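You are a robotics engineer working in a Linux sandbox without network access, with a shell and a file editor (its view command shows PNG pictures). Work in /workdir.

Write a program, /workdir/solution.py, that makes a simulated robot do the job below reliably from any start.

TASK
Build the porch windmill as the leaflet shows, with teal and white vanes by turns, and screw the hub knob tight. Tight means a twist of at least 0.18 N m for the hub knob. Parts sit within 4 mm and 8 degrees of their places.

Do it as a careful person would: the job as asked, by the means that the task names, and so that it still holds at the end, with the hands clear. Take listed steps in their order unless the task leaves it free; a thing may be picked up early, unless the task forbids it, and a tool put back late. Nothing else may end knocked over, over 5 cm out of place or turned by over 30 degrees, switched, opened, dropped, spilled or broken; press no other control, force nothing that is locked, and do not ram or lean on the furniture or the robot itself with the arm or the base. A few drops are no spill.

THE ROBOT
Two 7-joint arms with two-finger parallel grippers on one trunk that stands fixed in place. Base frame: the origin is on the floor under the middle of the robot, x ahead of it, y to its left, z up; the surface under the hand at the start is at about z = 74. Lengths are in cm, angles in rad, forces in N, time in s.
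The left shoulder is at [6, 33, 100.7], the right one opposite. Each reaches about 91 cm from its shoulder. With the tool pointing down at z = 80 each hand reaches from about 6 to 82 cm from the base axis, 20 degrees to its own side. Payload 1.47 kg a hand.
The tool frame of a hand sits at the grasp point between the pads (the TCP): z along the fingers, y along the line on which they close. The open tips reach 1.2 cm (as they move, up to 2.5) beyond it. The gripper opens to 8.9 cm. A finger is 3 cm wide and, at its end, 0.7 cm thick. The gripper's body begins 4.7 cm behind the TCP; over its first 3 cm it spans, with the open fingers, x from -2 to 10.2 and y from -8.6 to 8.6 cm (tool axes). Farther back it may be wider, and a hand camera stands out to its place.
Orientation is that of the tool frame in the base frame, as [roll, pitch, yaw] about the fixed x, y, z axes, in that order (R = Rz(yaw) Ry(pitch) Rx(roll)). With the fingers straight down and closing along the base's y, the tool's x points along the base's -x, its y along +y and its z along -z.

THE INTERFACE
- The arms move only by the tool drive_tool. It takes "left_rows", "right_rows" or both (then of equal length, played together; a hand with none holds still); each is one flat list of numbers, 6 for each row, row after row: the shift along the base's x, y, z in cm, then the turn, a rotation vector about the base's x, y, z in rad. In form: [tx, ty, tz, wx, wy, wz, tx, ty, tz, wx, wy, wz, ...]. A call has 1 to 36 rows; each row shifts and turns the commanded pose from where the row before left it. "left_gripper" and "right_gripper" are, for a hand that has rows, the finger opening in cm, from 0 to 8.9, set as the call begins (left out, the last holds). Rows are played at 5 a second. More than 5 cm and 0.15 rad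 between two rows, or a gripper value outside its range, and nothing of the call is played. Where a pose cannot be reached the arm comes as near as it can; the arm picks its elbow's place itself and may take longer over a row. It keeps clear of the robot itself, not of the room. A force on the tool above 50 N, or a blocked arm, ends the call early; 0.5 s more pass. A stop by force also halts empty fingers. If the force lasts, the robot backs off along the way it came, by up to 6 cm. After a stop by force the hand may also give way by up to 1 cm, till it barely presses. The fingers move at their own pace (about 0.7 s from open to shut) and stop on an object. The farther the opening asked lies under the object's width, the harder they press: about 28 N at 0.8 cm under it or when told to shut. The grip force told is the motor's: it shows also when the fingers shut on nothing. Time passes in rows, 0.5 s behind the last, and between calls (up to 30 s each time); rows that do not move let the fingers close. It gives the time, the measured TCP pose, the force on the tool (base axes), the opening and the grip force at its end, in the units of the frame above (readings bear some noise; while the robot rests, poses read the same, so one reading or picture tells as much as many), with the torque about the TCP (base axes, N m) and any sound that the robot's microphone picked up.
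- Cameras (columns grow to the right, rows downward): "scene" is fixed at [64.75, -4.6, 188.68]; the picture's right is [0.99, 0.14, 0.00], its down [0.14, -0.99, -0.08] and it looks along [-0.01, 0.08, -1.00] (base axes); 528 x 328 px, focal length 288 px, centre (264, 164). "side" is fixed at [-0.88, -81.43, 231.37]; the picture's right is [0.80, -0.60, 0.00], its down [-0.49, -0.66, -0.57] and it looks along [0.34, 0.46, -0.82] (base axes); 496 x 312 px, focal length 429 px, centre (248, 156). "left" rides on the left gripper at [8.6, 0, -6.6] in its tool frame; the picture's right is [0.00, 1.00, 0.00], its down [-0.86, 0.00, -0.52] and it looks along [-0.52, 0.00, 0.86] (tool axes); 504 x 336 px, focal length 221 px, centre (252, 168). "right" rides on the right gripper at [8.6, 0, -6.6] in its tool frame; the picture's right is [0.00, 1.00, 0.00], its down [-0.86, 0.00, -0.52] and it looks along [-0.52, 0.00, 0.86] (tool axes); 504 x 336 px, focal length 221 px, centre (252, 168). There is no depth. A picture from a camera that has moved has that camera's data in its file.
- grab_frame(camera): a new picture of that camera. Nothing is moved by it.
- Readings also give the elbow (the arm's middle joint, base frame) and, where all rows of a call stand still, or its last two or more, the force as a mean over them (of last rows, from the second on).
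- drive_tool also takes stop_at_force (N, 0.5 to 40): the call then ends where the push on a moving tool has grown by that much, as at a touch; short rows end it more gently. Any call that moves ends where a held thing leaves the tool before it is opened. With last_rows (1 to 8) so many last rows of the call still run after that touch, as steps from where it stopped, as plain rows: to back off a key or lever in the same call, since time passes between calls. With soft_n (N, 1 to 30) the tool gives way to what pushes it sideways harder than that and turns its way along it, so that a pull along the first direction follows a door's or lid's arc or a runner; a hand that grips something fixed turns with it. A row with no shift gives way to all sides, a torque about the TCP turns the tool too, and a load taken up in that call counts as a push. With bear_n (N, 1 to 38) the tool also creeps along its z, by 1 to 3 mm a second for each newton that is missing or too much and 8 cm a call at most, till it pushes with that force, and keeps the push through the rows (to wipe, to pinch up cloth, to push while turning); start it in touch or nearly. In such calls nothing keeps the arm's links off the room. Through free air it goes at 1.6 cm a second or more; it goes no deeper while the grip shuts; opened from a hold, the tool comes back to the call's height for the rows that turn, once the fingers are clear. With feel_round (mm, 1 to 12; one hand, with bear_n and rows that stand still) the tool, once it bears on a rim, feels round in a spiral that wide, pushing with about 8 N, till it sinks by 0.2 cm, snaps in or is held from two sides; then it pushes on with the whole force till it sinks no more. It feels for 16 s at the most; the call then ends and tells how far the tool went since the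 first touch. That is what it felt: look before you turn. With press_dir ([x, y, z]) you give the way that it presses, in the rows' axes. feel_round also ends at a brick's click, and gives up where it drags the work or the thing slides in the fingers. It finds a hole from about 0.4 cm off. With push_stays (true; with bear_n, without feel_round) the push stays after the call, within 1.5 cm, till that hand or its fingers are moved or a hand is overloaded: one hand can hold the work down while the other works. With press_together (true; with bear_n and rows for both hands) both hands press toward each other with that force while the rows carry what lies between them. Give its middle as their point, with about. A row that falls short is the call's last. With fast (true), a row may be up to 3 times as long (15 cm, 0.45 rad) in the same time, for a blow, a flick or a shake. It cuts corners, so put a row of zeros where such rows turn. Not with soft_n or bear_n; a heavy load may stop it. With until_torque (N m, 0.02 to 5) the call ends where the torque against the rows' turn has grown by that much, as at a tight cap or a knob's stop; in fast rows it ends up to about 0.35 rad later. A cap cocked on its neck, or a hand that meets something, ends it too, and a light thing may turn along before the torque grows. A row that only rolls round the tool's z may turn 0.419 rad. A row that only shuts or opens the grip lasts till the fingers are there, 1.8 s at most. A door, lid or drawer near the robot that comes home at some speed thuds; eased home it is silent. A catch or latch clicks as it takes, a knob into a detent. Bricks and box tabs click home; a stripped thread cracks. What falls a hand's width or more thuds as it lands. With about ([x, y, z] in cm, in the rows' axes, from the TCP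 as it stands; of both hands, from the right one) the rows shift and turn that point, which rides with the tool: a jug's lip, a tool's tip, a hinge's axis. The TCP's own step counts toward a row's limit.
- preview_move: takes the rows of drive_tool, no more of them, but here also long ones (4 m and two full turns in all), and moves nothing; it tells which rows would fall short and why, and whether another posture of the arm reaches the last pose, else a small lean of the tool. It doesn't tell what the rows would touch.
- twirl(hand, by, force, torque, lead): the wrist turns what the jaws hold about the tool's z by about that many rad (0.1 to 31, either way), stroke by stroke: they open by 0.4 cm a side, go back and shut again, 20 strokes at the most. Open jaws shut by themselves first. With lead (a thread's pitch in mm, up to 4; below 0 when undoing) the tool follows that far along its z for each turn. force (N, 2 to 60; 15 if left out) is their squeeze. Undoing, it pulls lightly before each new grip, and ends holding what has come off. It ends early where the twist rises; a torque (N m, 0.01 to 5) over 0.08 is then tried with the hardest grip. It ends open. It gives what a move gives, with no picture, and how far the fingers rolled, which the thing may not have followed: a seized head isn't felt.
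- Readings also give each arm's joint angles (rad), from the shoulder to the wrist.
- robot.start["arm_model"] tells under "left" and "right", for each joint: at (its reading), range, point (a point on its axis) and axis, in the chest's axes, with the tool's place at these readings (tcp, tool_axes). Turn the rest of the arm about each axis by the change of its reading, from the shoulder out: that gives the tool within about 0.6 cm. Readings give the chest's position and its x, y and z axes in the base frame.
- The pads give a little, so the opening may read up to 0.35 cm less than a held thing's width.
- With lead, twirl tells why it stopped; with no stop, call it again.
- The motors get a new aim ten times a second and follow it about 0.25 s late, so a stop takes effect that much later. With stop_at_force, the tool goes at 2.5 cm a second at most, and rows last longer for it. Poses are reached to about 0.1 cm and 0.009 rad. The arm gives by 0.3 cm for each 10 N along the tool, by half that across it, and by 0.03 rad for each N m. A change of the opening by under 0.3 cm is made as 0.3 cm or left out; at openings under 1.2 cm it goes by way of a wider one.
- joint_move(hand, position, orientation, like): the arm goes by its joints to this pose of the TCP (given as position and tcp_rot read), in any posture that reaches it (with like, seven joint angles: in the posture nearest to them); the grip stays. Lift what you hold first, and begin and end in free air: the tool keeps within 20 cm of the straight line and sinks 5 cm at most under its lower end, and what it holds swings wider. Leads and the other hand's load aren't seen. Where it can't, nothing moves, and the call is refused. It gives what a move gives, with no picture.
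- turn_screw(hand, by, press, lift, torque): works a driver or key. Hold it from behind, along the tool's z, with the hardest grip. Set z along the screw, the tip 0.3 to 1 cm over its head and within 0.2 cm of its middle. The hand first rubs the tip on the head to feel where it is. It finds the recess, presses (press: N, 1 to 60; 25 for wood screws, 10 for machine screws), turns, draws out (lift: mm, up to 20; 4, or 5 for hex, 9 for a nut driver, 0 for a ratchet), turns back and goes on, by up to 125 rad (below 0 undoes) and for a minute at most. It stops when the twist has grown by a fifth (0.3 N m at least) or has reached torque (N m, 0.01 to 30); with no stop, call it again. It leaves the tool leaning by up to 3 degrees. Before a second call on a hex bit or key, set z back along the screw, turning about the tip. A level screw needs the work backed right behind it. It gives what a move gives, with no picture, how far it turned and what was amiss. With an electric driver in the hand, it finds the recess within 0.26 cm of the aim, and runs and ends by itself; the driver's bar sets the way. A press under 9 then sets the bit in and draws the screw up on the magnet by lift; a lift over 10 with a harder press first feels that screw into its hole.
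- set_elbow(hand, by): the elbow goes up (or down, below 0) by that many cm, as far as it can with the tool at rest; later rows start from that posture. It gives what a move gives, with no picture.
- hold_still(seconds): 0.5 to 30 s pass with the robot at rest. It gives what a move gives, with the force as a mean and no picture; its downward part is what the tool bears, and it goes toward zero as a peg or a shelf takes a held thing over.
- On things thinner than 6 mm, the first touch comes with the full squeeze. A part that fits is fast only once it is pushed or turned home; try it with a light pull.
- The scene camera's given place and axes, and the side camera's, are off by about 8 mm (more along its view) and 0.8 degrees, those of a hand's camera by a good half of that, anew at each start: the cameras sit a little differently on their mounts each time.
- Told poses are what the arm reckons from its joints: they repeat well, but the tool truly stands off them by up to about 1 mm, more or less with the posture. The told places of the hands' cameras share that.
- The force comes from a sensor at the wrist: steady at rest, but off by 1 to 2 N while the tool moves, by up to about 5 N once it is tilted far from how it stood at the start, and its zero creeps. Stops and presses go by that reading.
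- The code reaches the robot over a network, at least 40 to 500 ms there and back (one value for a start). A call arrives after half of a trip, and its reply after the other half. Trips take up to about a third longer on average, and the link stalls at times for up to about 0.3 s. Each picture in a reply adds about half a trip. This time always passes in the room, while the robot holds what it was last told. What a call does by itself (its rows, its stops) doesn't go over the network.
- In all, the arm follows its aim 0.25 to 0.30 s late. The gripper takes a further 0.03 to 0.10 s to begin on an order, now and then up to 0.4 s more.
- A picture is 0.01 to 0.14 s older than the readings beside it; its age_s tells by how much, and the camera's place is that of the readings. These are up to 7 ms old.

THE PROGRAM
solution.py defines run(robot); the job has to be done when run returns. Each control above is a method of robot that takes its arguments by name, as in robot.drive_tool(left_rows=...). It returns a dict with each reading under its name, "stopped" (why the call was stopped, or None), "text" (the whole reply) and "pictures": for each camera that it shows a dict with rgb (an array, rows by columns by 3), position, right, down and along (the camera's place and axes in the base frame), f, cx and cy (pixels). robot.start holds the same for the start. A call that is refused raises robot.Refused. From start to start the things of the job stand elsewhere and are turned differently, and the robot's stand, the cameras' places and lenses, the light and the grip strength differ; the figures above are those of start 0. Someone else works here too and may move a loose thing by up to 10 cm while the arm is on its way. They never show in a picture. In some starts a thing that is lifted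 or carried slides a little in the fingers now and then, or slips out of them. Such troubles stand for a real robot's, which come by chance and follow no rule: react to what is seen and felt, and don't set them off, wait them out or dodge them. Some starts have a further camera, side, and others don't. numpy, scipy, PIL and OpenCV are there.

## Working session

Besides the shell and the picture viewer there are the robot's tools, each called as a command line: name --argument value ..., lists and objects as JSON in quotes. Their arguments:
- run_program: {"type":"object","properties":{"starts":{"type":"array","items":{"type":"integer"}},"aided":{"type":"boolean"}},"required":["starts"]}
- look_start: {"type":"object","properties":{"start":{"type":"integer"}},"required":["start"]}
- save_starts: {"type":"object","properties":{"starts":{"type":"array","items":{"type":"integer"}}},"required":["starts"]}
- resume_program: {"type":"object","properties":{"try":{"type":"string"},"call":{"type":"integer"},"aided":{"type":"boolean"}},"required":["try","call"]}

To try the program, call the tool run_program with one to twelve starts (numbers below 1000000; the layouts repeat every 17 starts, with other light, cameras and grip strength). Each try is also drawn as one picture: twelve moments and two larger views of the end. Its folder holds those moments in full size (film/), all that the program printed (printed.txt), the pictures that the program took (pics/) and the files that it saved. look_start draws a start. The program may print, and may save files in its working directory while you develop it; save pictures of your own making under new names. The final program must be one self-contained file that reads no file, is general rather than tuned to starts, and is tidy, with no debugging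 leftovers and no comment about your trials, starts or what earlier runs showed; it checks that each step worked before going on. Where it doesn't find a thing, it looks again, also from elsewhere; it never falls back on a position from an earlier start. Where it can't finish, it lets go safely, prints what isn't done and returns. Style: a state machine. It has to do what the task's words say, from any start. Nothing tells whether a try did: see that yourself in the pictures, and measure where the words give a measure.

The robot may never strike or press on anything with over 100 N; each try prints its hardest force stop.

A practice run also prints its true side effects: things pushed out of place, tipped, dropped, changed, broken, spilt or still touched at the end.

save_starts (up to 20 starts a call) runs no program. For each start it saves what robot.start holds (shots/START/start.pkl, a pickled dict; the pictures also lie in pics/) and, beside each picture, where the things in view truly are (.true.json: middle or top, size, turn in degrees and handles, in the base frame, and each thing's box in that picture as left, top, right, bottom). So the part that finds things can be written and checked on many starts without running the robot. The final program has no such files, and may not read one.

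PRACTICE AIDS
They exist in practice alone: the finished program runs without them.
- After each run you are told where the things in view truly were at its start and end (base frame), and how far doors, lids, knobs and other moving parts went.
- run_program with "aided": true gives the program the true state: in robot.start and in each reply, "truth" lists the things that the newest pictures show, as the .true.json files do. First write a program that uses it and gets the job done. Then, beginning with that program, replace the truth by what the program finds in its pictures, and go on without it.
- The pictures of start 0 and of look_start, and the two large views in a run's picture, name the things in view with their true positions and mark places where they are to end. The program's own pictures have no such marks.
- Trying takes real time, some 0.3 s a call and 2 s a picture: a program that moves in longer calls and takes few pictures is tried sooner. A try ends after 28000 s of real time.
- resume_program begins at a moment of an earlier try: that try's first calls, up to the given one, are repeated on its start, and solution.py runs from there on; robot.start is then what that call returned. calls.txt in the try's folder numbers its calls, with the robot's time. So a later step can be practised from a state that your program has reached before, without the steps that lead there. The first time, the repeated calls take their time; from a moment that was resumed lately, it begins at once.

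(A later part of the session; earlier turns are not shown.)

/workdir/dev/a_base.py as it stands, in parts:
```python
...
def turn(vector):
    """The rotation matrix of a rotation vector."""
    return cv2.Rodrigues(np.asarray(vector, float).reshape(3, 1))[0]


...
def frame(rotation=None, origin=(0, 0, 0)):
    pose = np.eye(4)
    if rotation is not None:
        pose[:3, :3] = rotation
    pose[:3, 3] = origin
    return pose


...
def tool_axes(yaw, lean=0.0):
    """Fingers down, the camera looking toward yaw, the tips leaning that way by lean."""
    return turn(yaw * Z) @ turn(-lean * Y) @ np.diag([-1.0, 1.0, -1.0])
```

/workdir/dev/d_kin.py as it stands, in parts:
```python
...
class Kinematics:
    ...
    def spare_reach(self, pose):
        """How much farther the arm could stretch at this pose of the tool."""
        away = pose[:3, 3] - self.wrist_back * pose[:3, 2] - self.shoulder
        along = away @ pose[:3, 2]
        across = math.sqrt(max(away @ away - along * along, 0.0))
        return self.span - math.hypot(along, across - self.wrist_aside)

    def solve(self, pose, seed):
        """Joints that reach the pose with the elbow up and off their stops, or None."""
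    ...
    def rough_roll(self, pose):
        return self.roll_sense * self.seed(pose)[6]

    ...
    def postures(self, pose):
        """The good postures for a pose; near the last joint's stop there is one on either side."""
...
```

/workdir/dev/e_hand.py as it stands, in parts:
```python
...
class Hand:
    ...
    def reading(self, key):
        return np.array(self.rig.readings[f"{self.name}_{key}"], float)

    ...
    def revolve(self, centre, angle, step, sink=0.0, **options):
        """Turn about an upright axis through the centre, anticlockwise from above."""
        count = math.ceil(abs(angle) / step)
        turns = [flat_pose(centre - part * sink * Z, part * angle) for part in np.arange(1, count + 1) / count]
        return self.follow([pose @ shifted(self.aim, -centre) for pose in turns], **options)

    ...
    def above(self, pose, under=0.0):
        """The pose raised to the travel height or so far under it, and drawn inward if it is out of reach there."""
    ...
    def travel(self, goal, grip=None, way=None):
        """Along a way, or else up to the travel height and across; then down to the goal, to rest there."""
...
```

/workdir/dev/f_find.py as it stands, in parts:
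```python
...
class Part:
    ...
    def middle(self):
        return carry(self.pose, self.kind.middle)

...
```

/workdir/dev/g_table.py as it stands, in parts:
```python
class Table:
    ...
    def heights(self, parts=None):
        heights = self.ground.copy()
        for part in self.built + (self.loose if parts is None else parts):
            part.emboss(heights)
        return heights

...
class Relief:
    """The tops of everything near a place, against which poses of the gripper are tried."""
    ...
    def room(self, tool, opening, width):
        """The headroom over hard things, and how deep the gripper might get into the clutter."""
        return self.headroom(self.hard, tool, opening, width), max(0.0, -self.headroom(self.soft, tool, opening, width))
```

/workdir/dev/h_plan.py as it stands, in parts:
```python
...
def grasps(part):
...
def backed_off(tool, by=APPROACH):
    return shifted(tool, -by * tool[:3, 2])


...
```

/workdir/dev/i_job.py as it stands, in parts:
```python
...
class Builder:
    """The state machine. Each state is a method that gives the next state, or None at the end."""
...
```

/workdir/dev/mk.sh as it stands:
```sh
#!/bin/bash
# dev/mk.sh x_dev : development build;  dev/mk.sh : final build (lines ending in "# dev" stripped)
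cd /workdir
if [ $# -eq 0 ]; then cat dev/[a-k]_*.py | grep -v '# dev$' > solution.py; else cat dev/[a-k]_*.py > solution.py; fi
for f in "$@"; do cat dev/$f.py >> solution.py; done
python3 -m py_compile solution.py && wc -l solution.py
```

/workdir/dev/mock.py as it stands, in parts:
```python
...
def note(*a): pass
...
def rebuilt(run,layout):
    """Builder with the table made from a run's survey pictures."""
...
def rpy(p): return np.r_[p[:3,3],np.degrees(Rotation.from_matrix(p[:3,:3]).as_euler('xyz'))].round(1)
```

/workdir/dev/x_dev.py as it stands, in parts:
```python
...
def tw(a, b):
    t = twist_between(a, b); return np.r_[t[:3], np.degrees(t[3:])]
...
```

View /workdir/tmp/b.png

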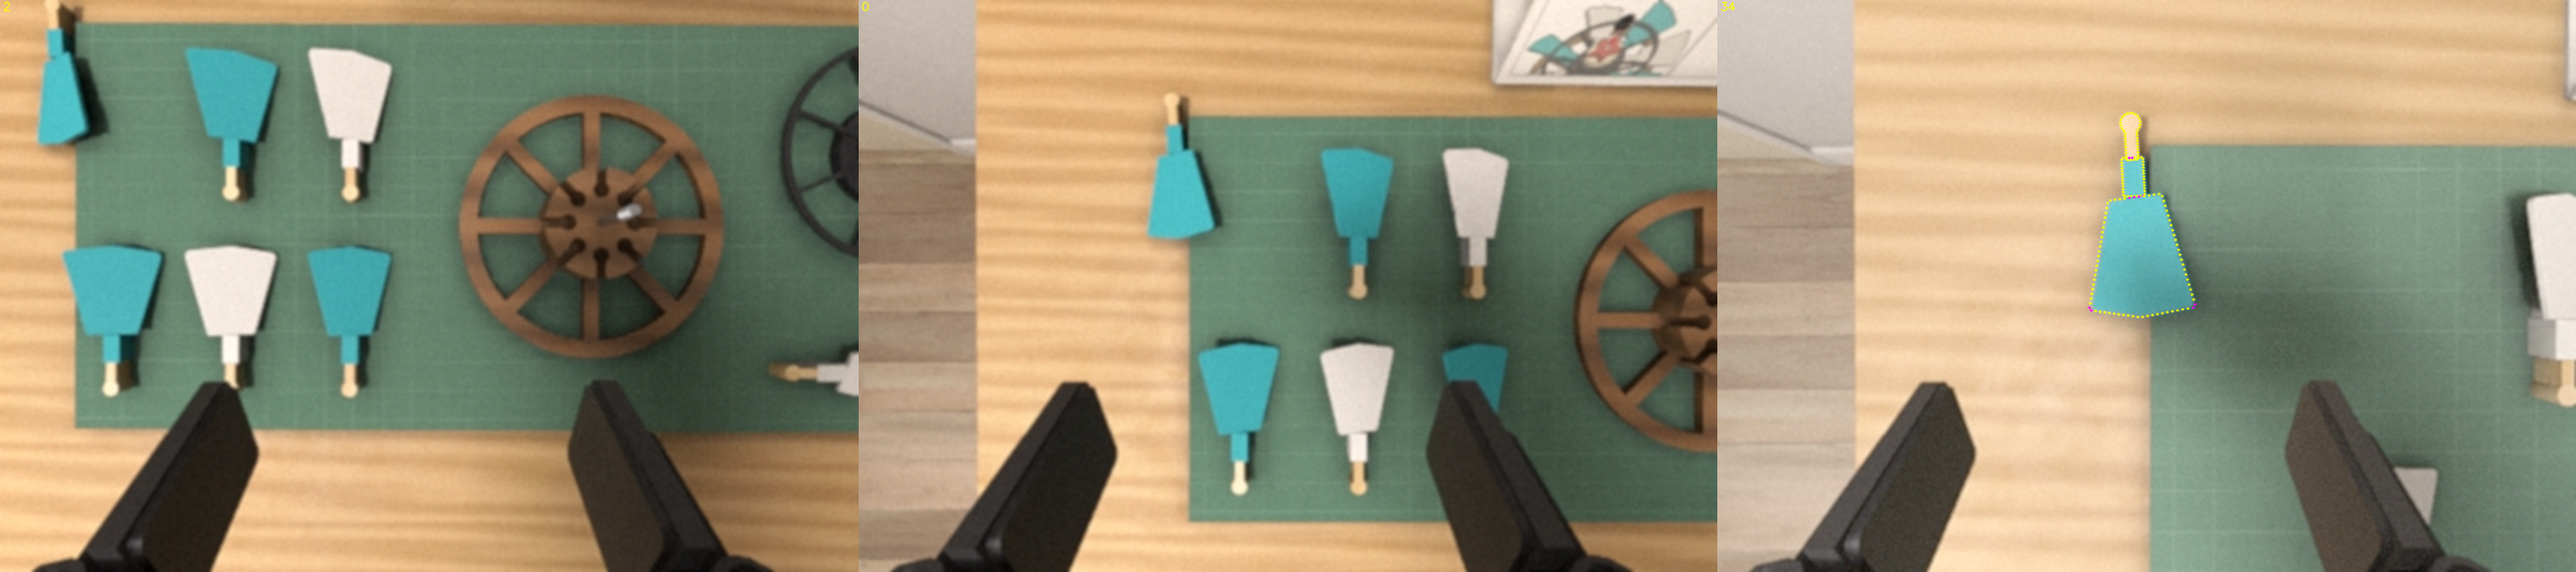

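View /workdir/tmp/a.png

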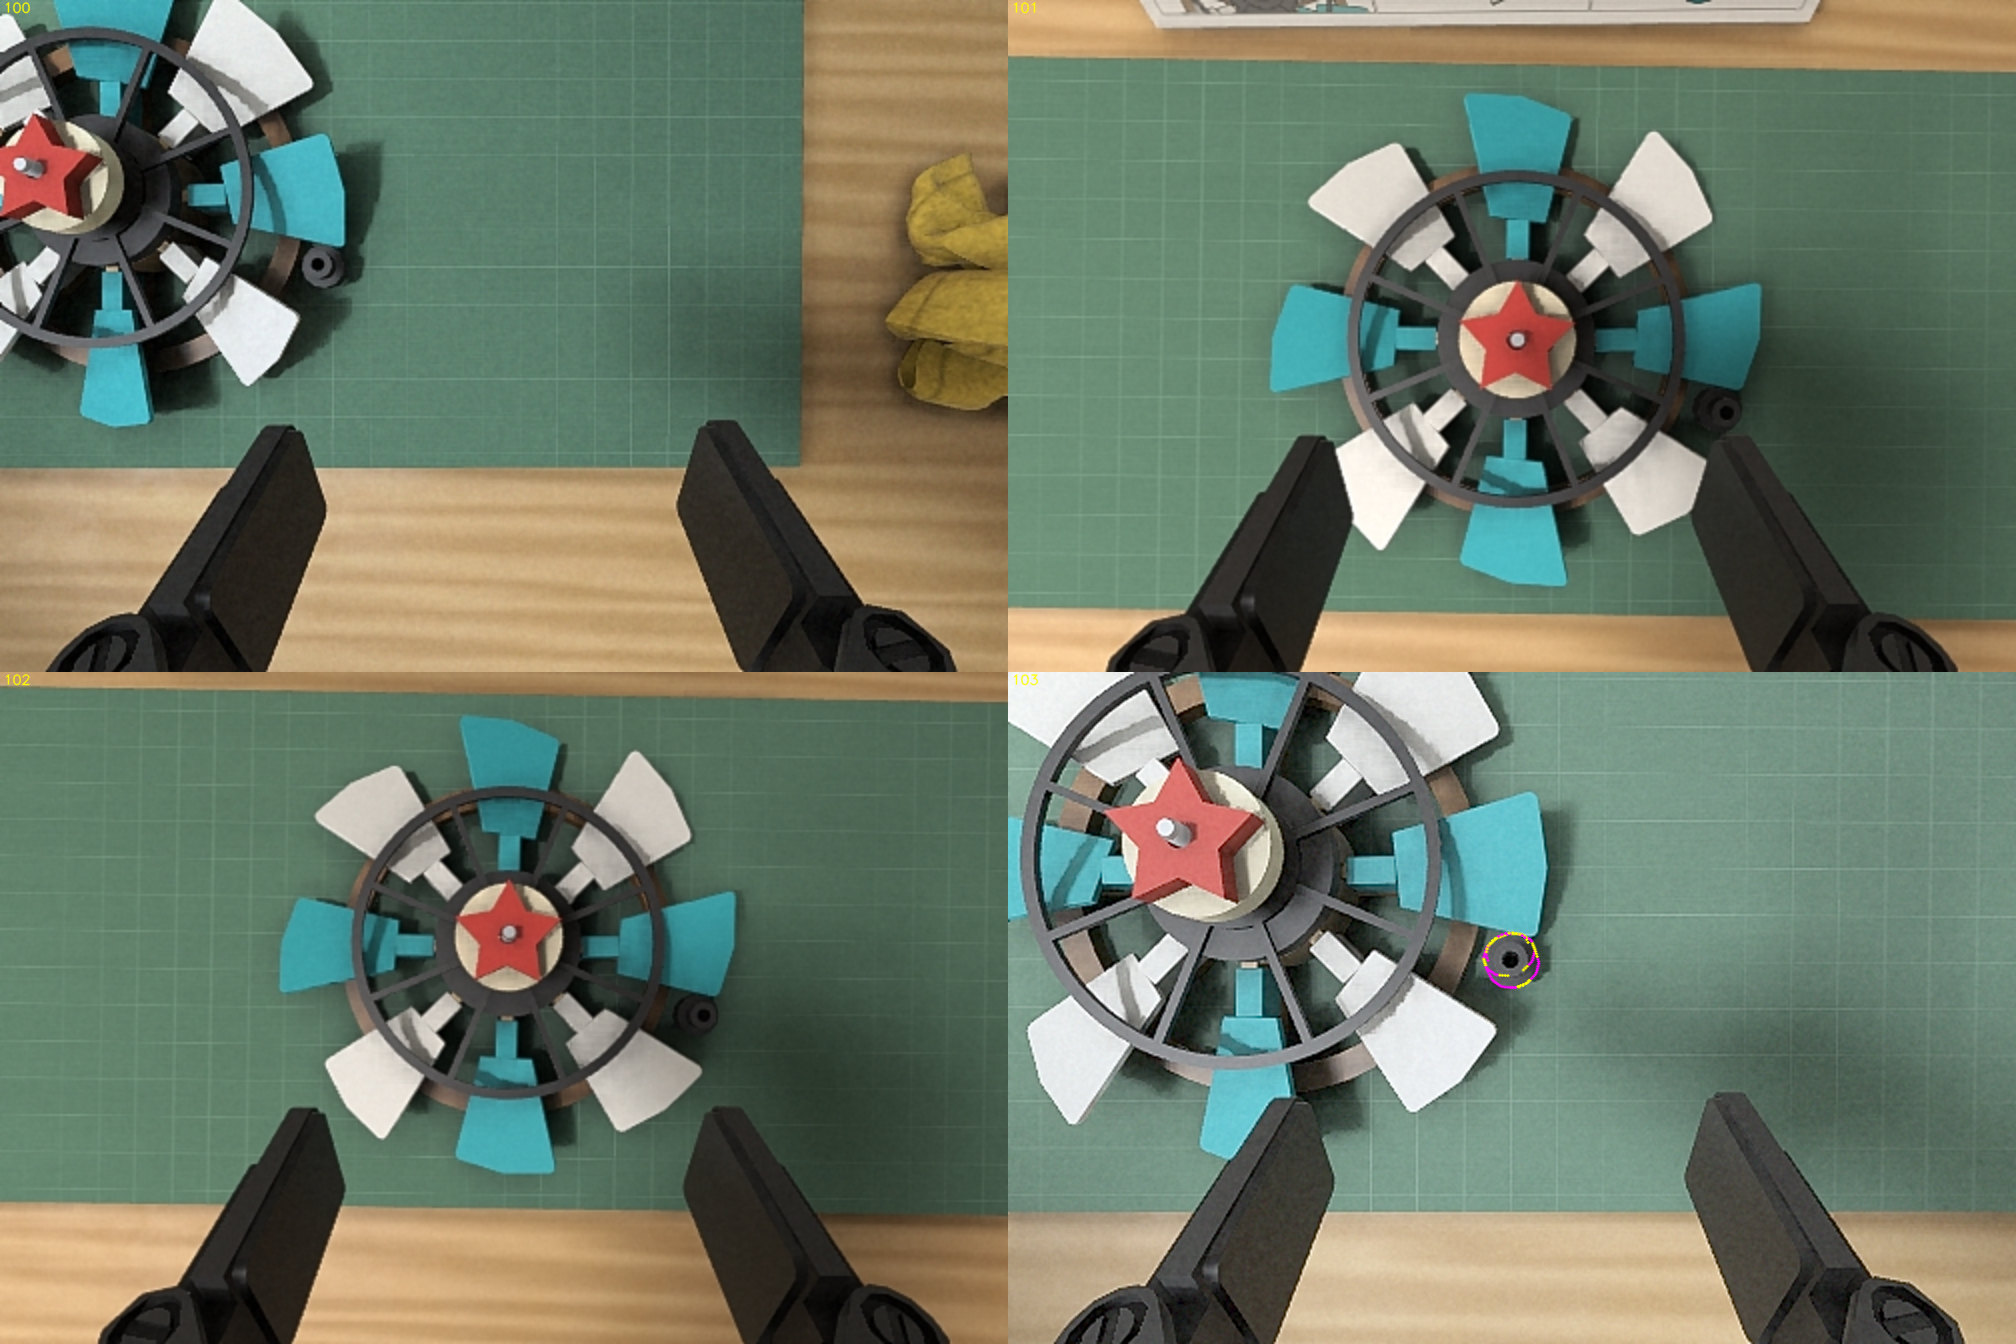

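```bash
cd /workdir && ls shots | tr '\n' ' '; cat dev/t_plan.py; cat > dev/t_a.py <<'EOF'
exec(open('/workdir/dev/mock.py').read())
B=rebuilt('024_start61',10); T=B.table; B.rig.height=T.level+15.6
part=[p for p in T.loose if p.middle[1]>55][0]; print(rpy(part.pose))
relief = Relief(T, T.heights([o for o in T.loose if o is not part]), part.middle)
for g in grasps(part):
    h=B.hands[0]
    print('%.1f'%g.cost,rpy(g.tool),np.round(relief.room(g.tool,g.width+.7,g.width),2),np.round([h.kinematics.spare_reach(p) for p in (g.tool,backed_off(g.tool))],1),[len(h.kinematics.postures(p)) for p in (g.tool,backed_off(g.tool),h.above(backed_off(g.tool)))], '%.2f'%h.kinematics.rough_roll(g.tool))
EOF
python3 dev/t_a.py
```

```text
0 1 10 11 12 13 14 15 16 2 3 4 5 6 7 8 9 exec(open('/workdir/dev/env.py').read())
def note(*a): pass
def tw(a,b): return 0
ims=[];N=[]
for run in sys.argv[1:]:
    T=pickle.load(open(f'/workdir/runs/{run}/table.pkl','rb'))
    h=T['heights'].astype(np.float32); c=T['clutter'].astype(np.float32); z=h.min()
    im=np.dstack([np.clip((c-z)*20,0,255),np.clip((h-z)*60,0,255),T['bare']*90]).astype(np.uint8)
    ims.append(im[::-1]); N.append(run)
sheet(ims,N,4,'/workdir/tmp/a.png',0.95)
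[  81.9   57.1   74.    -1.2    0.4 -177.4]
0.0 [  79.3   56.9   77.3  178.8    0.4 -177.4] [-0.14  0.  ] [-4.4 -4.6] [0, 0, 1] -2.88
1.5 [  79.3   56.9   77.3 -178.8   -0.4    2.6] [-0.14  0.  ] [-4.4 -4.6] [0, 0, 1] 0.27
0.5 [  79.5   57.    77.4  178.8   -4.6 -177.3] [-0.15  0.  ] [-6.7 -7.5] [0, 0, 1] -2.89
2.0 [  79.5   57.    77.4 -178.8    4.6    2.7] [-0.15  0.  ] [-6.7 -7.5] [0, 0, 1] 0.26
0.5 [  79.2   56.9   77.3  178.8    5.4 -177.5] [-0.27  0.  ] [-2.2 -1.9] [0, 0, 1] -2.87
2.0 [  79.2   56.9   77.3 -178.8   -5.4    2.5] [-0.27  0.  ] [-2.2 -1.9] [0, 0, 1] 0.27
1.0 [  79.7   57.    77.4  178.8   -9.6 -177.2] [-0.17  0.  ] [ -9.  -10.4] [0, 0, 1] -2.89
2.5 [  79.7   57.    77.4 -178.8    9.6    2.8] [-0.17  0.  ] [ -9.  -10.4] [0, 0, 1] 0.25
1.0 [  79.1   56.9   77.3  178.8   10.4 -177.6] [-0.42  0.  ] [-0.1  0.7] [0, 1, 1] -2.86
2.5 [  79.1   56.9   77.3 -178.8  -10.4    2.4] [-0.42  0.  ] [-0.1  0.7] [0, 1, 1] 0.28
2.1 [  80.2   57.    77.2  178.8  -19.6 -177. ] [-0.56  0.  ] [-13.8 -16.1] [0, 0, 0] -2.91
3.6 [  80.2   57.    77.2 -178.8   19.6    3. ] [-0.56  0.  ] [-13.8 -16.1] [0, 0, 0] 0.23
2.1 [  78.9   56.9   77.2  178.8   20.4 -177.8] [-0.69  0.  ] [3.6 5.6] [2, 2, 2] -2.84
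3.6 [  78.9   56.9   77.2 -178.8  -20.4    2.2] [-0.69  0.  ] [3.6 5.6] [1, 1, 1] 0.30
3.1 [  80.6   57.    77.2  178.7  -29.6 -176.7] [-0.6  0. ] [-18.5 -21.6] [0, 0, 0] -2.92
4.6 [  80.6   57.    77.2 -178.7   29.6    3.3] [-0.6  0. ] [-18.5 -21.6] [0, 0, 0] 0.22
3.1 [  78.8   56.9   77.2  178.7   30.4 -178.1] [-0.92  0.  ] [6.7 9.9] [2, 2, 2] -2.82
4.6 [  78.8   56.9   77.2 -178.7  -30.4    1.9] [-0.92  0.  ] [6.7 9.9] [1, 1, 1] 0.32
```

```bash
cd /workdir && for s in 51 55 56 57 59; do echo "-- $s"; grep -E '^no way|^way None|^(teal|white|hoop|disc|star|knob)|^pick' runs/024_start$s/out.txt | grep -B4 'way None' | grep -E '^no way|^pick' | cut -c1-110 | awk '{ if ($1=="pick") print $1,$2,$3,$4; else print }'; done
```

```text
-- 51
pick right cost 0.0
no way 87.94 -0.79 [ 69.5  -23.06  81.82] [63.41  1.99 87.21] -2.84
no way 87.94 5.5 [ 69.5  -23.06  81.82] [63.41  1.99 87.21] -2.84
pick right cost 0.7
no way 86.23 2.37 [ 79.68 -37.62  80.49] [63.51  1.84 85.9 ] 2.89
no way 86.23 -3.91 [ 79.68 -37.62  80.49] [63.51  1.84 85.9 ] 2.89
pick right cost 0.0
no way 86.35 -0.34 [ 58.06 -39.43  80.94] [63.51  1.97 86.38] 2.81
no way 86.35 5.95 [ 58.06 -39.43  80.94] [63.51  1.97 86.38] 2.81
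-- 55
pick left cost 0.0
no way 87.18 2.36 [57.02 21.82 81.2 ] [64.3  -4.37 86.87] -0.22
no way 87.18 -3.92 [57.02 21.82 81.2 ] [64.3  -4.37 86.87] -0.22
pick right cost 0.0
no way 87.84 -1.57 [ 74.28 -32.89  81.83] [67.96 -7.85 87.23] -2.9
no way 87.83 4.71 [ 74.28 -32.89  81.83] [67.96 -7.85 87.23] -2.9
pick right cost 1.5
no way 86.31 1.95 [ 80.87 -50.47  80.57] [68.16 -8.33 86.  ] 2.82
no way 86.31 -4.34 [ 80.87 -50.47  80.57] [68.16 -8.33 86.  ] 2.82
pick right cost 0.0
no way 86.38 -0.72 [ 64.03 -51.54  80.92] [67.92 -7.89 86.49] 2.8
no way 86.38 5.56 [ 64.03 -51.54  80.92] [67.92 -7.89 86.49] 2.8
-- 56
pick right cost 0.0
no way 87.17 -0.88 [ 54.31 -16.51  81.24] [63.21 -2.01 86.79] 1.77
no way 87.17 5.4 [ 54.31 -16.51  81.24] [63.21 -2.01 86.79] 1.77
pick left cost 0.0
no way 87.25 2.36 [71.42 21.79 81.24] [63.04  5.2  86.86] -0.19
no way 87.25 -3.92 [71.42 21.79 81.24] [63.04  5.2  86.86] -0.19
pick right cost 0.5
no way 87.33 2.7 [ 50.72 -40.    81.47] [70.36 -1.65 86.88] -2.7
no way 87.37 -3.58 [ 50.72 -40.    81.47] [70.36 -1.65 86.88] -2.7
no way 88.04 0.84 [ 50.78 -39.94  93.54] [44.86 16.27 81.4 ] -2.72
no way 83.47 -5.44 [ 50.78 -39.94  93.54] [44.86 16.27 81.4 ] -2.72
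pick right cost 0.0
no way 87.94 -1.57 [ 73.52 -23.22  81.78] [66.77  1.67 87.23] -2.85
no way 87.94 4.71 [ 73.52 -23.22  81.78] [66.77  1.67 87.23] -2.85
pick right cost 0.0
no way 86.36 -0.51 [ 63.43 -40.09  80.89] [66.74  1.69 86.39] 2.83
no way 86.37 5.77 [ 63.43 -40.09  80.89] [66.74  1.69 86.39] 2.83
-- 57
pick right cost 0.0
no way 87.22 -0.8 [ 50.98 -11.51  81.24] [52.91  5.62 86.86] 2.03
no way 87.22 5.48 [ 50.98 -11.51  81.24] [52.91  5.62 86.86] 2.03
pick right cost 0.0
no way 87.89 -0.81 [ 69.2  -17.95  81.83] [56.59  9.24 87.2 ] -2.83
no way 87.89 5.48 [ 69.2  -17.95  81.83] [56.59  9.24 87.2 ] -2.83
pick right cost 0.7
pick right cost 0.7
no way 86.38 -0.58 [ 79.22 -37.71  80.4 ] [56.43  9.53 85.88] -2.76
no way 86.43 5.71 [ 79.22 -37.71  80.4 ] [56.43  9.53 85.88] -2.76
pick right cost 0.0
no way 86.4 -0.06 [ 58.97 -31.47  80.99] [56.52  9.26 86.46] -2.81
no way 86.4 6.22 [ 58.97 -31.47  80.99] [56.52  9.26 86.46] -2.81
-- 59
pick right cost 0.0
no way 87.26 -1.25 [ 46.18 -30.8   81.61] [59.47  7.46 86.86] 0.87
no way 87.28 5.03 [ 46.18 -30.8   81.61] [59.47  7.46 86.86] 0.87
pick right cost 0.7
no way 88.06 -1.57 [ 69.35 -14.03  81.98] [63.11 10.75 87.37] -2.85
no way 88.07 4.72 [ 69.35 -14.03  81.98] [63.11 10.75 87.37] -2.85
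pick right cost 0.7
no way 86.2 -0.4 [ 78.44 -32.4   80.41] [62.81 11.18 85.77] -2.87
no way 86.2 5.88 [ 78.44 -32.4   80.41] [62.81 11.18 85.77] -2.87
pick right cost 8.0
no way 81.38 0.0 [ 57.9  -29.25  81.01] [35.6  13.51 81.2 ] -2.8
no way 81.38 -6.28 [ 57.9  -29.25  81.01] [35.6  13.51 81.2 ] -2.8
```

```bash
cd /workdir && for f in $(grep -l 'left the tool' runs/*/out.txt); do echo "-- $f"; grep -m2 -B7 -A12 '!!.*left the tool' $f | grep -vE '^   #|^back|^review' | cut -c1-135 | grep -E '^==|!!|LOST|vane|hoop|disc|star|knob|^way' | grep -vE '== (select|review|recover|inspect|approach)'; done
```

```text
-- runs/014_start0/out.txt
== hover 1382.2
== stage 1387.6
   !! 1394.2 drive_tool ['heard: thud', 'stopped in row 5 (left hand): the held thing left the tool; the commanded pose is now the meas
LOST [41.7  4.3 83.7]
star [41.1   3.81 74.79] moved [-0.01 -0.03 -0.02] match 0.94 tilt 0.04
== grasp 1413.6
-- runs/018_start11/out.txt
== grasp 168.2
== weigh_up 175.7
== hover 176.8
   !! 179.0 joint_move ['heard: thud', 'stopped (left hand): the held thing left the tool; the commanded pose is now the measured one']
LOST [66.09 32.59 93.53]
teal vane [70.92 32.68 76.53] moved [ 0.02 -0.02  0.01] match 0.91 tilt 0.29
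== grasp 192.3
-- runs/019_start38/out.txt
== grasp 75.9
   !! 85.1 drive_tool ['stopped in row 3 (left hand): the held thing left the tool; the commanded pose is now the measured one']
== weigh_up 85.1
LOST [56.96 12.   84.16]
teal vane [61.93 12.07 76.34] moved [0.09 0.01 0.01] match 0.9 tilt 0.25
-- runs/019_start49/out.txt
== weigh_up 548.3
== hover 549.5
way None
   !! 554.5 joint_move ['heard: thud', 'stopped (right hand): the held thing left the tool; the commanded pose is now the measured one'
LOST [70.25 -3.01 91.68]
disc [73.26 -7.35 75.79] moved [ 0.01 -0.08  0.02] match 1.0 tilt 0.13
-- runs/023_start38/out.txt
   !! 311.1 joint_move ['heard: thud', 'stopped (left hand): the held thing left the tool; the commanded pose is now the measured one']
-- runs/024_start56/out.txt
== grasp 280.4
   !! 289.2 drive_tool ['stopped in row 3 (right hand): the held thing left the tool; the commanded pose is now the measured one']
== weigh_up 289.2
LOST [ 55.15 -17.13  84.28]
white vane [ 54.95 -21.79  76.49] moved [-0.03 -0.04  0.01] match 0.95 tilt 0.17
-- runs/024_start57/out.txt
== weigh_up 496.7
== hover 498.1
way [86.  87.2 87.2]
   !! 502.0 drive_tool ['stopped in row 3 (left hand): the held thing left the tool; the commanded pose is now the measured one']
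LOST [65.11 22.04 90.23]
white vane [72.41 26.02 76.51] moved [0.03 0.   0.03] match 0.95 tilt 0.5
-- runs/024_start59/out.txt
== weigh_up 581.4
== stage 582.4
way None
   !! 586.1 joint_move ['heard: thud', 'stopped (right hand): the held thing left the tool; the commanded pose is now the measured one'
LOST [ 54.42 -11.49  92.73]
== search 606.4
knob [58.88 -1.38 76.26] moved [-0.01 -0.2  -0.  ] match 0.56 tilt 34.25
```

```bash
cd /workdir && cat > dev/x9.py <<'EOF'


def _run(robot):
    B = Builder(robot); hand = B.hands[1]
    note(hand.kinematics.low, hand.kinematics.high)
    hand.travel(frame(tool_axes(math.pi), [58, -25, 88]))
    for total in (1.0, 2.6, 2.9, 3.1, 3.3, 3.6, -2.9, -3.2, -3.6):
        rows = np.tile([0, 0, 0, 0, 0, total / 12], 12).tolist()
        t = B.rig.readings['time_s']; r = robot.r.preview_move(right_rows=rows)
        poses = [frame(turn(total * k / 12 * Z) @ hand.aim[:3, :3], hand.aim[:3, 3]) for k in range(1, 13)]
        j = hand.reading('joint angles')
        for p in poses: j = None if j is None else hand.kinematics.solve(p, j)
        note(total, hand.roll, {k: v for k, v in r.items() if k not in ('pictures',) and not k.startswith(('left', 'right_', 'chest'))}, j)
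    for k in range(14):
        s = hand.revolve(hand.aim[:3, 3], 2.4 if k == 0 else 0.1, 0.13)
        note(k, s, hand.reading('joint angles'), tw(hand.aim, hand.pose), hand.kinematics.postures(hand.aim))
EOF
dev/mk.sh x_dev x9
```

```text
1952 solution.py
```

run_program --starts '[0]' --aided true

```text
start 0: the program ran to its end; ended at 24 s after 25 calls; force stops 0; side effects: none; picture: runs/025_start0/film.png
truly, at the start (base frame, cm): windmill back middle [63.5, 2.1, 78.7], turned -90.0 degrees; windmill vane middle [55.6, 22.1, 76.3], turned 0.0 degrees; windmill vane middle [73.3, 20.5, 76.3], turned -31.0 degrees; windmill vane middle [55.7, 31.8, 76.3], turned 0.0 degrees; windmill vane middle [71.7, 31.7, 76.3], turned 0.0 degrees; windmill vane middle [55.7, 41.5, 76.3], turned 0.0 degrees; windmill vane middle [75.9, 44.4, 76.3], turned 12.0 degrees; windmill vane middle [51.3, -19.3, 76.3], turned -90.0 degrees; windmill vane middle [49.2, -39.8, 76.3], turned -65.0 degrees; spoked hoop middle [69.5, -23.0, 76.1], turned -90.0 degrees; hub disc middle [80.0, -37.5, 75.4], turned 176.0 degrees; barn star middle [67.3, -38.9, 75.3], turned 88.0 degrees; hub knob middle [58.1, -39.4, 76.0], turned 28.0 degrees; project board middle [63.5, 2.1, 74.4], turned -90.0 degrees
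truly, at the end (base frame, cm): windmill back middle [63.5, 2.1, 78.7], turned -90.0 degrees; windmill vane middle [55.6, 22.1, 76.3], turned 0.0 degrees; windmill vane middle [73.3, 20.5, 76.3], turned -31.0 degrees; windmill vane middle [55.7, 31.8, 76.3], turned 0.0 degrees; windmill vane middle [71.7, 31.7, 76.3], turned 0.0 degrees; windmill vane middle [55.7, 41.5, 76.3], turned 0.0 degrees; windmill vane middle [75.9, 44.4, 76.3], turned 12.0 degrees; windmill vane middle [51.3, -19.3, 76.3], turned -90.0 degrees; windmill vane middle [49.2, -39.8, 76.3], turned -65.0 degrees; spoked hoop middle [69.5, -23.0, 76.1], turned -90.0 degrees; hub disc middle [80.0, -37.5, 75.4], turned 176.0 degrees; barn star middle [67.3, -38.9, 75.3], turned 88.0 degrees; hub knob middle [58.1, -39.4, 76.0], turned 28.0 degrees; project board middle [63.5, 2.1, 74.4], turned -90.0 degrees; yellow t-shirt middle [56.7, -57.9, 77.4], its own corners (two of the hem, then the upper outer ends) [[66.4, -54.7, 74.3], [57.1, -54.4, 74.1], [49.8, -50.7, 74.4], [60.1, -67.4, 74.1]], the middle of its top edge [47.2, -62.0, 75.1], 23% lying open; tea towel middle [88.1, -51.2, 76.2], its own corners [[76.6, -57.0, 74.7], [81.6, -51.6, 74.1], [91.1, -38.5, 74.1], [82.3, -56.8, 76.8]], 21% lying open
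```

```bash
cd /workdir && cut -c1-520 runs/025_start0/out.txt
```

```text
[-3.05 -2.02 -3.05 -0.05 -3.05 -1.66 -3.05] [3.05 2.06 3.05 3.16 3.05 3.11 3.05]
1.0 0.15 {'stopped': None, 'text': 'every row is in reach', 'every row is in reach': '', 'truth': [{'name': 'windmill back', 'centre': [63.5, 2.1, 78.7], 'size': [21.9, 21.9, 7.6], 'yaw': -90.0, 'tilt': 0, 'foot_top_z': [74.9, 82.5]}, {'name': 'windmill vane', 'centre': [55.6, 22.1, 76.3], 'size': [12.2, 6.3, 2.7], 'yaw': 0.0, 'tilt': 0, 'foot_top_z': [74.9, 77.6]}, {'name': 'windmill vane', 'centre': [73.3, 20.5, 76.3], 'size': [12.2, 6.3, 2.7], 'yaw': -31.0, 'tilt': 0, 'foot_top_z': [74.9, 77.6]}, {'name': 'windm
2.6 0.15 {'stopped': None, 'text': 'every row is in reach', 'every row is in reach': '', 'truth': [{'name': 'windmill back', 'centre': [63.5, 2.1, 78.7], 'size': [21.9, 21.9, 7.6], 'yaw': -90.0, 'tilt': 0, 'foot_top_z': [74.9, 82.5]}, {'name': 'windmill vane', 'centre': [55.6, 22.1, 76.3], 'size': [12.2, 6.3, 2.7], 'yaw': 0.0, 'tilt': 0, 'foot_top_z': [74.9, 77.6]}, {'name': 'windmill vane', 'centre': [73.3, 20.5, 76.3], 'size': [12.2, 6.3, 2.7], 'yaw': -31.0, 'tilt': 0, 'foot_top_z': [74.9, 77.6]}, {'name': 'windm
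2.9 0.15 {'stopped': None, 'text': 'every row is in reach', 'every row is in reach': '', 'truth': [{'name': 'windmill back', 'centre': [63.5, 2.1, 78.7], 'size': [21.9, 21.9, 7.6], 'yaw': -90.0, 'tilt': 0, 'foot_top_z': [74.9, 82.5]}, {'name': 'windmill vane', 'centre': [55.6, 22.1, 76.3], 'size': [12.2, 6.3, 2.7], 'yaw': 0.0, 'tilt': 0, 'foot_top_z': [74.9, 77.6]}, {'name': 'windmill vane', 'centre': [73.3, 20.5, 76.3], 'size': [12.2, 6.3, 2.7], 'yaw': -31.0, 'tilt': 0, 'foot_top_z': [74.9, 77.6]}, {'name': 'windm
3.1 0.15 {'stopped': None, 'text': 'every row is in reach', 'every row is in reach': '', 'truth': [{'name': 'windmill back', 'centre': [63.5, 2.1, 78.7], 'size': [21.9, 21.9, 7.6], 'yaw': -90.0, 'tilt': 0, 'foot_top_z': [74.9, 82.5]}, {'name': 'windmill vane', 'centre': [55.6, 22.1, 76.3], 'size': [12.2, 6.3, 2.7], 'yaw': 0.0, 'tilt': 0, 'foot_top_z': [74.9, 77.6]}, {'name': 'windmill vane', 'centre': [73.3, 20.5, 76.3], 'size': [12.2, 6.3, 2.7], 'yaw': -31.0, 'tilt': 0, 'foot_top_z': [74.9, 77.6]}, {'name': 'windm
3.3 0.15 {'stopped': None, 'text': 'every row is in reach', 'every row is in reach': '', 'truth': [{'name': 'windmill back', 'centre': [63.5, 2.1, 78.7], 'size': [21.9, 21.9, 7.6], 'yaw': -90.0, 'tilt': 0, 'foot_top_z': [74.9, 82.5]}, {'name': 'windmill vane', 'centre': [55.6, 22.1, 76.3], 'size': [12.2, 6.3, 2.7], 'yaw': 0.0, 'tilt': 0, 'foot_top_z': [74.9, 77.6]}, {'name': 'windmill vane', 'centre': [73.3, 20.5, 76.3], 'size': [12.2, 6.3, 2.7], 'yaw': -31.0, 'tilt': 0, 'foot_top_z': [74.9, 77.6]}, {'name': 'windm
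3.6 0.15 {'stopped': None, 'text': 'every row is in reach', 'every row is in reach': '', 'truth': [{'name': 'windmill back', 'centre': [63.5, 2.1, 78.7], 'size': [21.9, 21.9, 7.6], 'yaw': -90.0, 'tilt': 0, 'foot_top_z': [74.9, 82.5]}, {'name': 'windmill vane', 'centre': [55.6, 22.1, 76.3], 'size': [12.2, 6.3, 2.7], 'yaw': 0.0, 'tilt': 0, 'foot_top_z': [74.9, 77.6]}, {'name': 'windmill vane', 'centre': [73.3, 20.5, 76.3], 'size': [12.2, 6.3, 2.7], 'yaw': -31.0, 'tilt': 0, 'foot_top_z': [74.9, 77.6]}, {'name': 'windm
-2.9 0.15 {'stopped': None, 'text': 'every row is in reach', 'every row is in reach': '', 'truth': [{'name': 'windmill back', 'centre': [63.5, 2.1, 78.7], 'size': [21.9, 21.9, 7.6], 'yaw': -90.0, 'tilt': 0, 'foot_top_z': [74.9, 82.5]}, {'name': 'windmill vane', 'centre': [55.6, 22.1, 76.3], 'size': [12.2, 6.3, 2.7], 'yaw': 0.0, 'tilt': 0, 'foot_top_z': [74.9, 77.6]}, {'name': 'windmill vane', 'centre': [73.3, 20.5, 76.3], 'size': [12.2, 6.3, 2.7], 'yaw': -31.0, 'tilt': 0, 'foot_top_z': [74.9, 77.6]}, {'name': 'wind
-3.2 0.15 {'stopped': None, 'text': 'every row is in reach', 'every row is in reach': '', 'truth': [{'name': 'windmill back', 'centre': [63.5, 2.1, 78.7], 'size': [21.9, 21.9, 7.6], 'yaw': -90.0, 'tilt': 0, 'foot_top_z': [74.9, 82.5]}, {'name': 'windmill vane', 'centre': [55.6, 22.1, 76.3], 'size': [12.2, 6.3, 2.7], 'yaw': 0.0, 'tilt': 0, 'foot_top_z': [74.9, 77.6]}, {'name': 'windmill vane', 'centre': [73.3, 20.5, 76.3], 'size': [12.2, 6.3, 2.7], 'yaw': -31.0, 'tilt': 0, 'foot_top_z': [74.9, 77.6]}, {'name': 'wind
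-3.6 0.15 {'stopped': None, 'text': 'every row is in reach', 'every row is in reach': '', 'truth': [{'name': 'windmill back', 'centre': [63.5, 2.1, 78.7], 'size': [21.9, 21.9, 7.6], 'yaw': -90.0, 'tilt': 0, 'foot_top_z': [74.9, 82.5]}, {'name': 'windmill vane', 'centre': [55.6, 22.1, 76.3], 'size': [12.2, 6.3, 2.7], 'yaw': 0.0, 'tilt': 0, 'foot_top_z': [74.9, 77.6]}, {'name': 'windmill vane', 'centre': [73.3, 20.5, 76.3], 'size': [12.2, 6.3, 2.7], 'yaw': -31.0, 'tilt': 0, 'foot_top_z': [74.9, 77.6]}, {'name': 'wind
0 None [-0.11  0.29  0.29  1.95 -0.1   0.92 -2.17] [ 0.01  0.04 -0.03 -0.03 -0.11 -0.11] [array([ 0.15,  0.28, -0.  ,  1.95, -0.  ,  0.92, -2.25])]
1 None [-0.12  0.29  0.3   1.95 -0.11  0.92 -2.27] [ 0.01  0.04 -0.03  0.03 -0.11  0.17] [array([ 0.15,  0.28, -0.  ,  1.95, -0.  ,  0.92, -2.35])]
2 None [-0.14  0.29  0.31  1.95 -0.11  0.92 -2.37] [-0.    0.04 -0.04  0.03 -0.11 -0.23] [array([ 0.15,  0.28, -0.  ,  1.95, -0.  ,  0.92, -2.45])]
3 None [-0.15  0.29  0.33  1.95 -0.12  0.92 -2.46] [ 0.01  0.04  0.07  0.03 -0.11  0.  ] [array([ 0.15,  0.28, -0.  ,  1.95, -0.  ,  0.92, -2.55])]
4 None [-0.16  0.29  0.34  1.95 -0.12  0.92 -2.56] [-0.02 -0.02 -0.05  0.02 -0.11  0.  ] [array([ 0.15,  0.28, -0.  ,  1.95, -0.  ,  0.92, -2.65])]
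5 None [-0.17  0.29  0.35  1.95 -0.13  0.92 -2.66] [ 0.    0.02 -0.04 -0.02 -0.11 -0.17] [array([ 0.15,  0.28, -0.  ,  1.95, -0.  ,  0.92, -2.75]), array([ 1.28,  0.93, -1.45,  1.87,  0.98,  1.3 ,  2.91])]
6 None [-0.18  0.3   0.37  1.95 -0.13  0.92 -2.76] [ 0.01  0.04 -0.05  0.09 -0.11 -0.11] [array([ 0.15,  0.28, -0.  ,  1.95, -0.  ,  0.92, -2.85]), array([ 1.24,  0.76, -1.32,  1.89,  0.81,  1.17,  2.9 ])]
7 None [-0.2   0.3   0.38  1.95 -0.14  0.92 -2.85] [-0.01  0.   -0.05  0.09 -0.11  0.  ] [array([-0.12,  0.29,  0.29,  1.95, -0.1 ,  0.92, -2.87]), array([ 1.17,  0.61, -1.19,  1.91,  0.65,  1.08,  2.89])]
8 None [-0.21  0.3   0.39  1.95 -0.14  0.92 -2.95] [-0.01 -0.01 -0.06  0.09 -0.11 -0.13] [array([-0.39,  0.33,  0.59,  1.94, -0.23,  0.93, -2.89]), array([ 1.06,  0.49, -1.03,  1.92,  0.5 ,  1.01,  2.89])]
9 None [-0.22  0.3   0.41  1.95 -0.15  0.92 -3.04] [ 0.01 -0.03  0.07  0.09 -0.11 -0.01] [array([ 0.9 ,  0.39, -0.82,  1.94,  0.35,  0.96,  2.89]), array([-0.61,  0.4 ,  0.85,  1.93, -0.37,  0.96, -2.89])]
10 None [-0.47  0.35  0.69  1.95 -0.28  0.94 -3.06] [ 0.06 -0.06  0.04  0.21 -0.17 -0.01] [array([ 0.66,  0.33, -0.56,  1.94,  0.21,  0.93,  2.89]), array([-0.77,  0.51,  1.05,  1.92, -0.52,  1.01, -2.89])]
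11 None [-0.68  0.44  0.93  1.93 -0.42  0.98 -3.05] [-0.02  0.03 -0.05  0.21  0.    0.05] [array([ 0.39,  0.29, -0.25,  1.95,  0.09,  0.92,  2.87]), array([-0.88,  0.63,  1.2 ,  1.91, -0.67,  1.09, -2.89])]
12 None [-0.81  0.55  1.11  1.92 -0.58  1.03 -3.06] [-0.03  0.04 -0.03  0.32 -0.12 -0.24] [array([ 0.15,  0.28, -0.  ,  1.95, -0.  ,  0.92,  2.84]), array([-0.94,  0.78,  1.34,  1.89, -0.83,  1.18, -2.9 ])]
13 None [-0.9   0.68  1.25  1.9  -0.72  1.11 -3.06] [ 0.   -0.08  0.   -0.21 -0.06 -0.01] [array([ 0.15,  0.28, -0.  ,  1.95, -0.  ,  0.92,  2.74]), array([-0.97,  0.96,  1.47,  1.87, -1.  ,  1.32, -2.91])]
cpu 0.28
```

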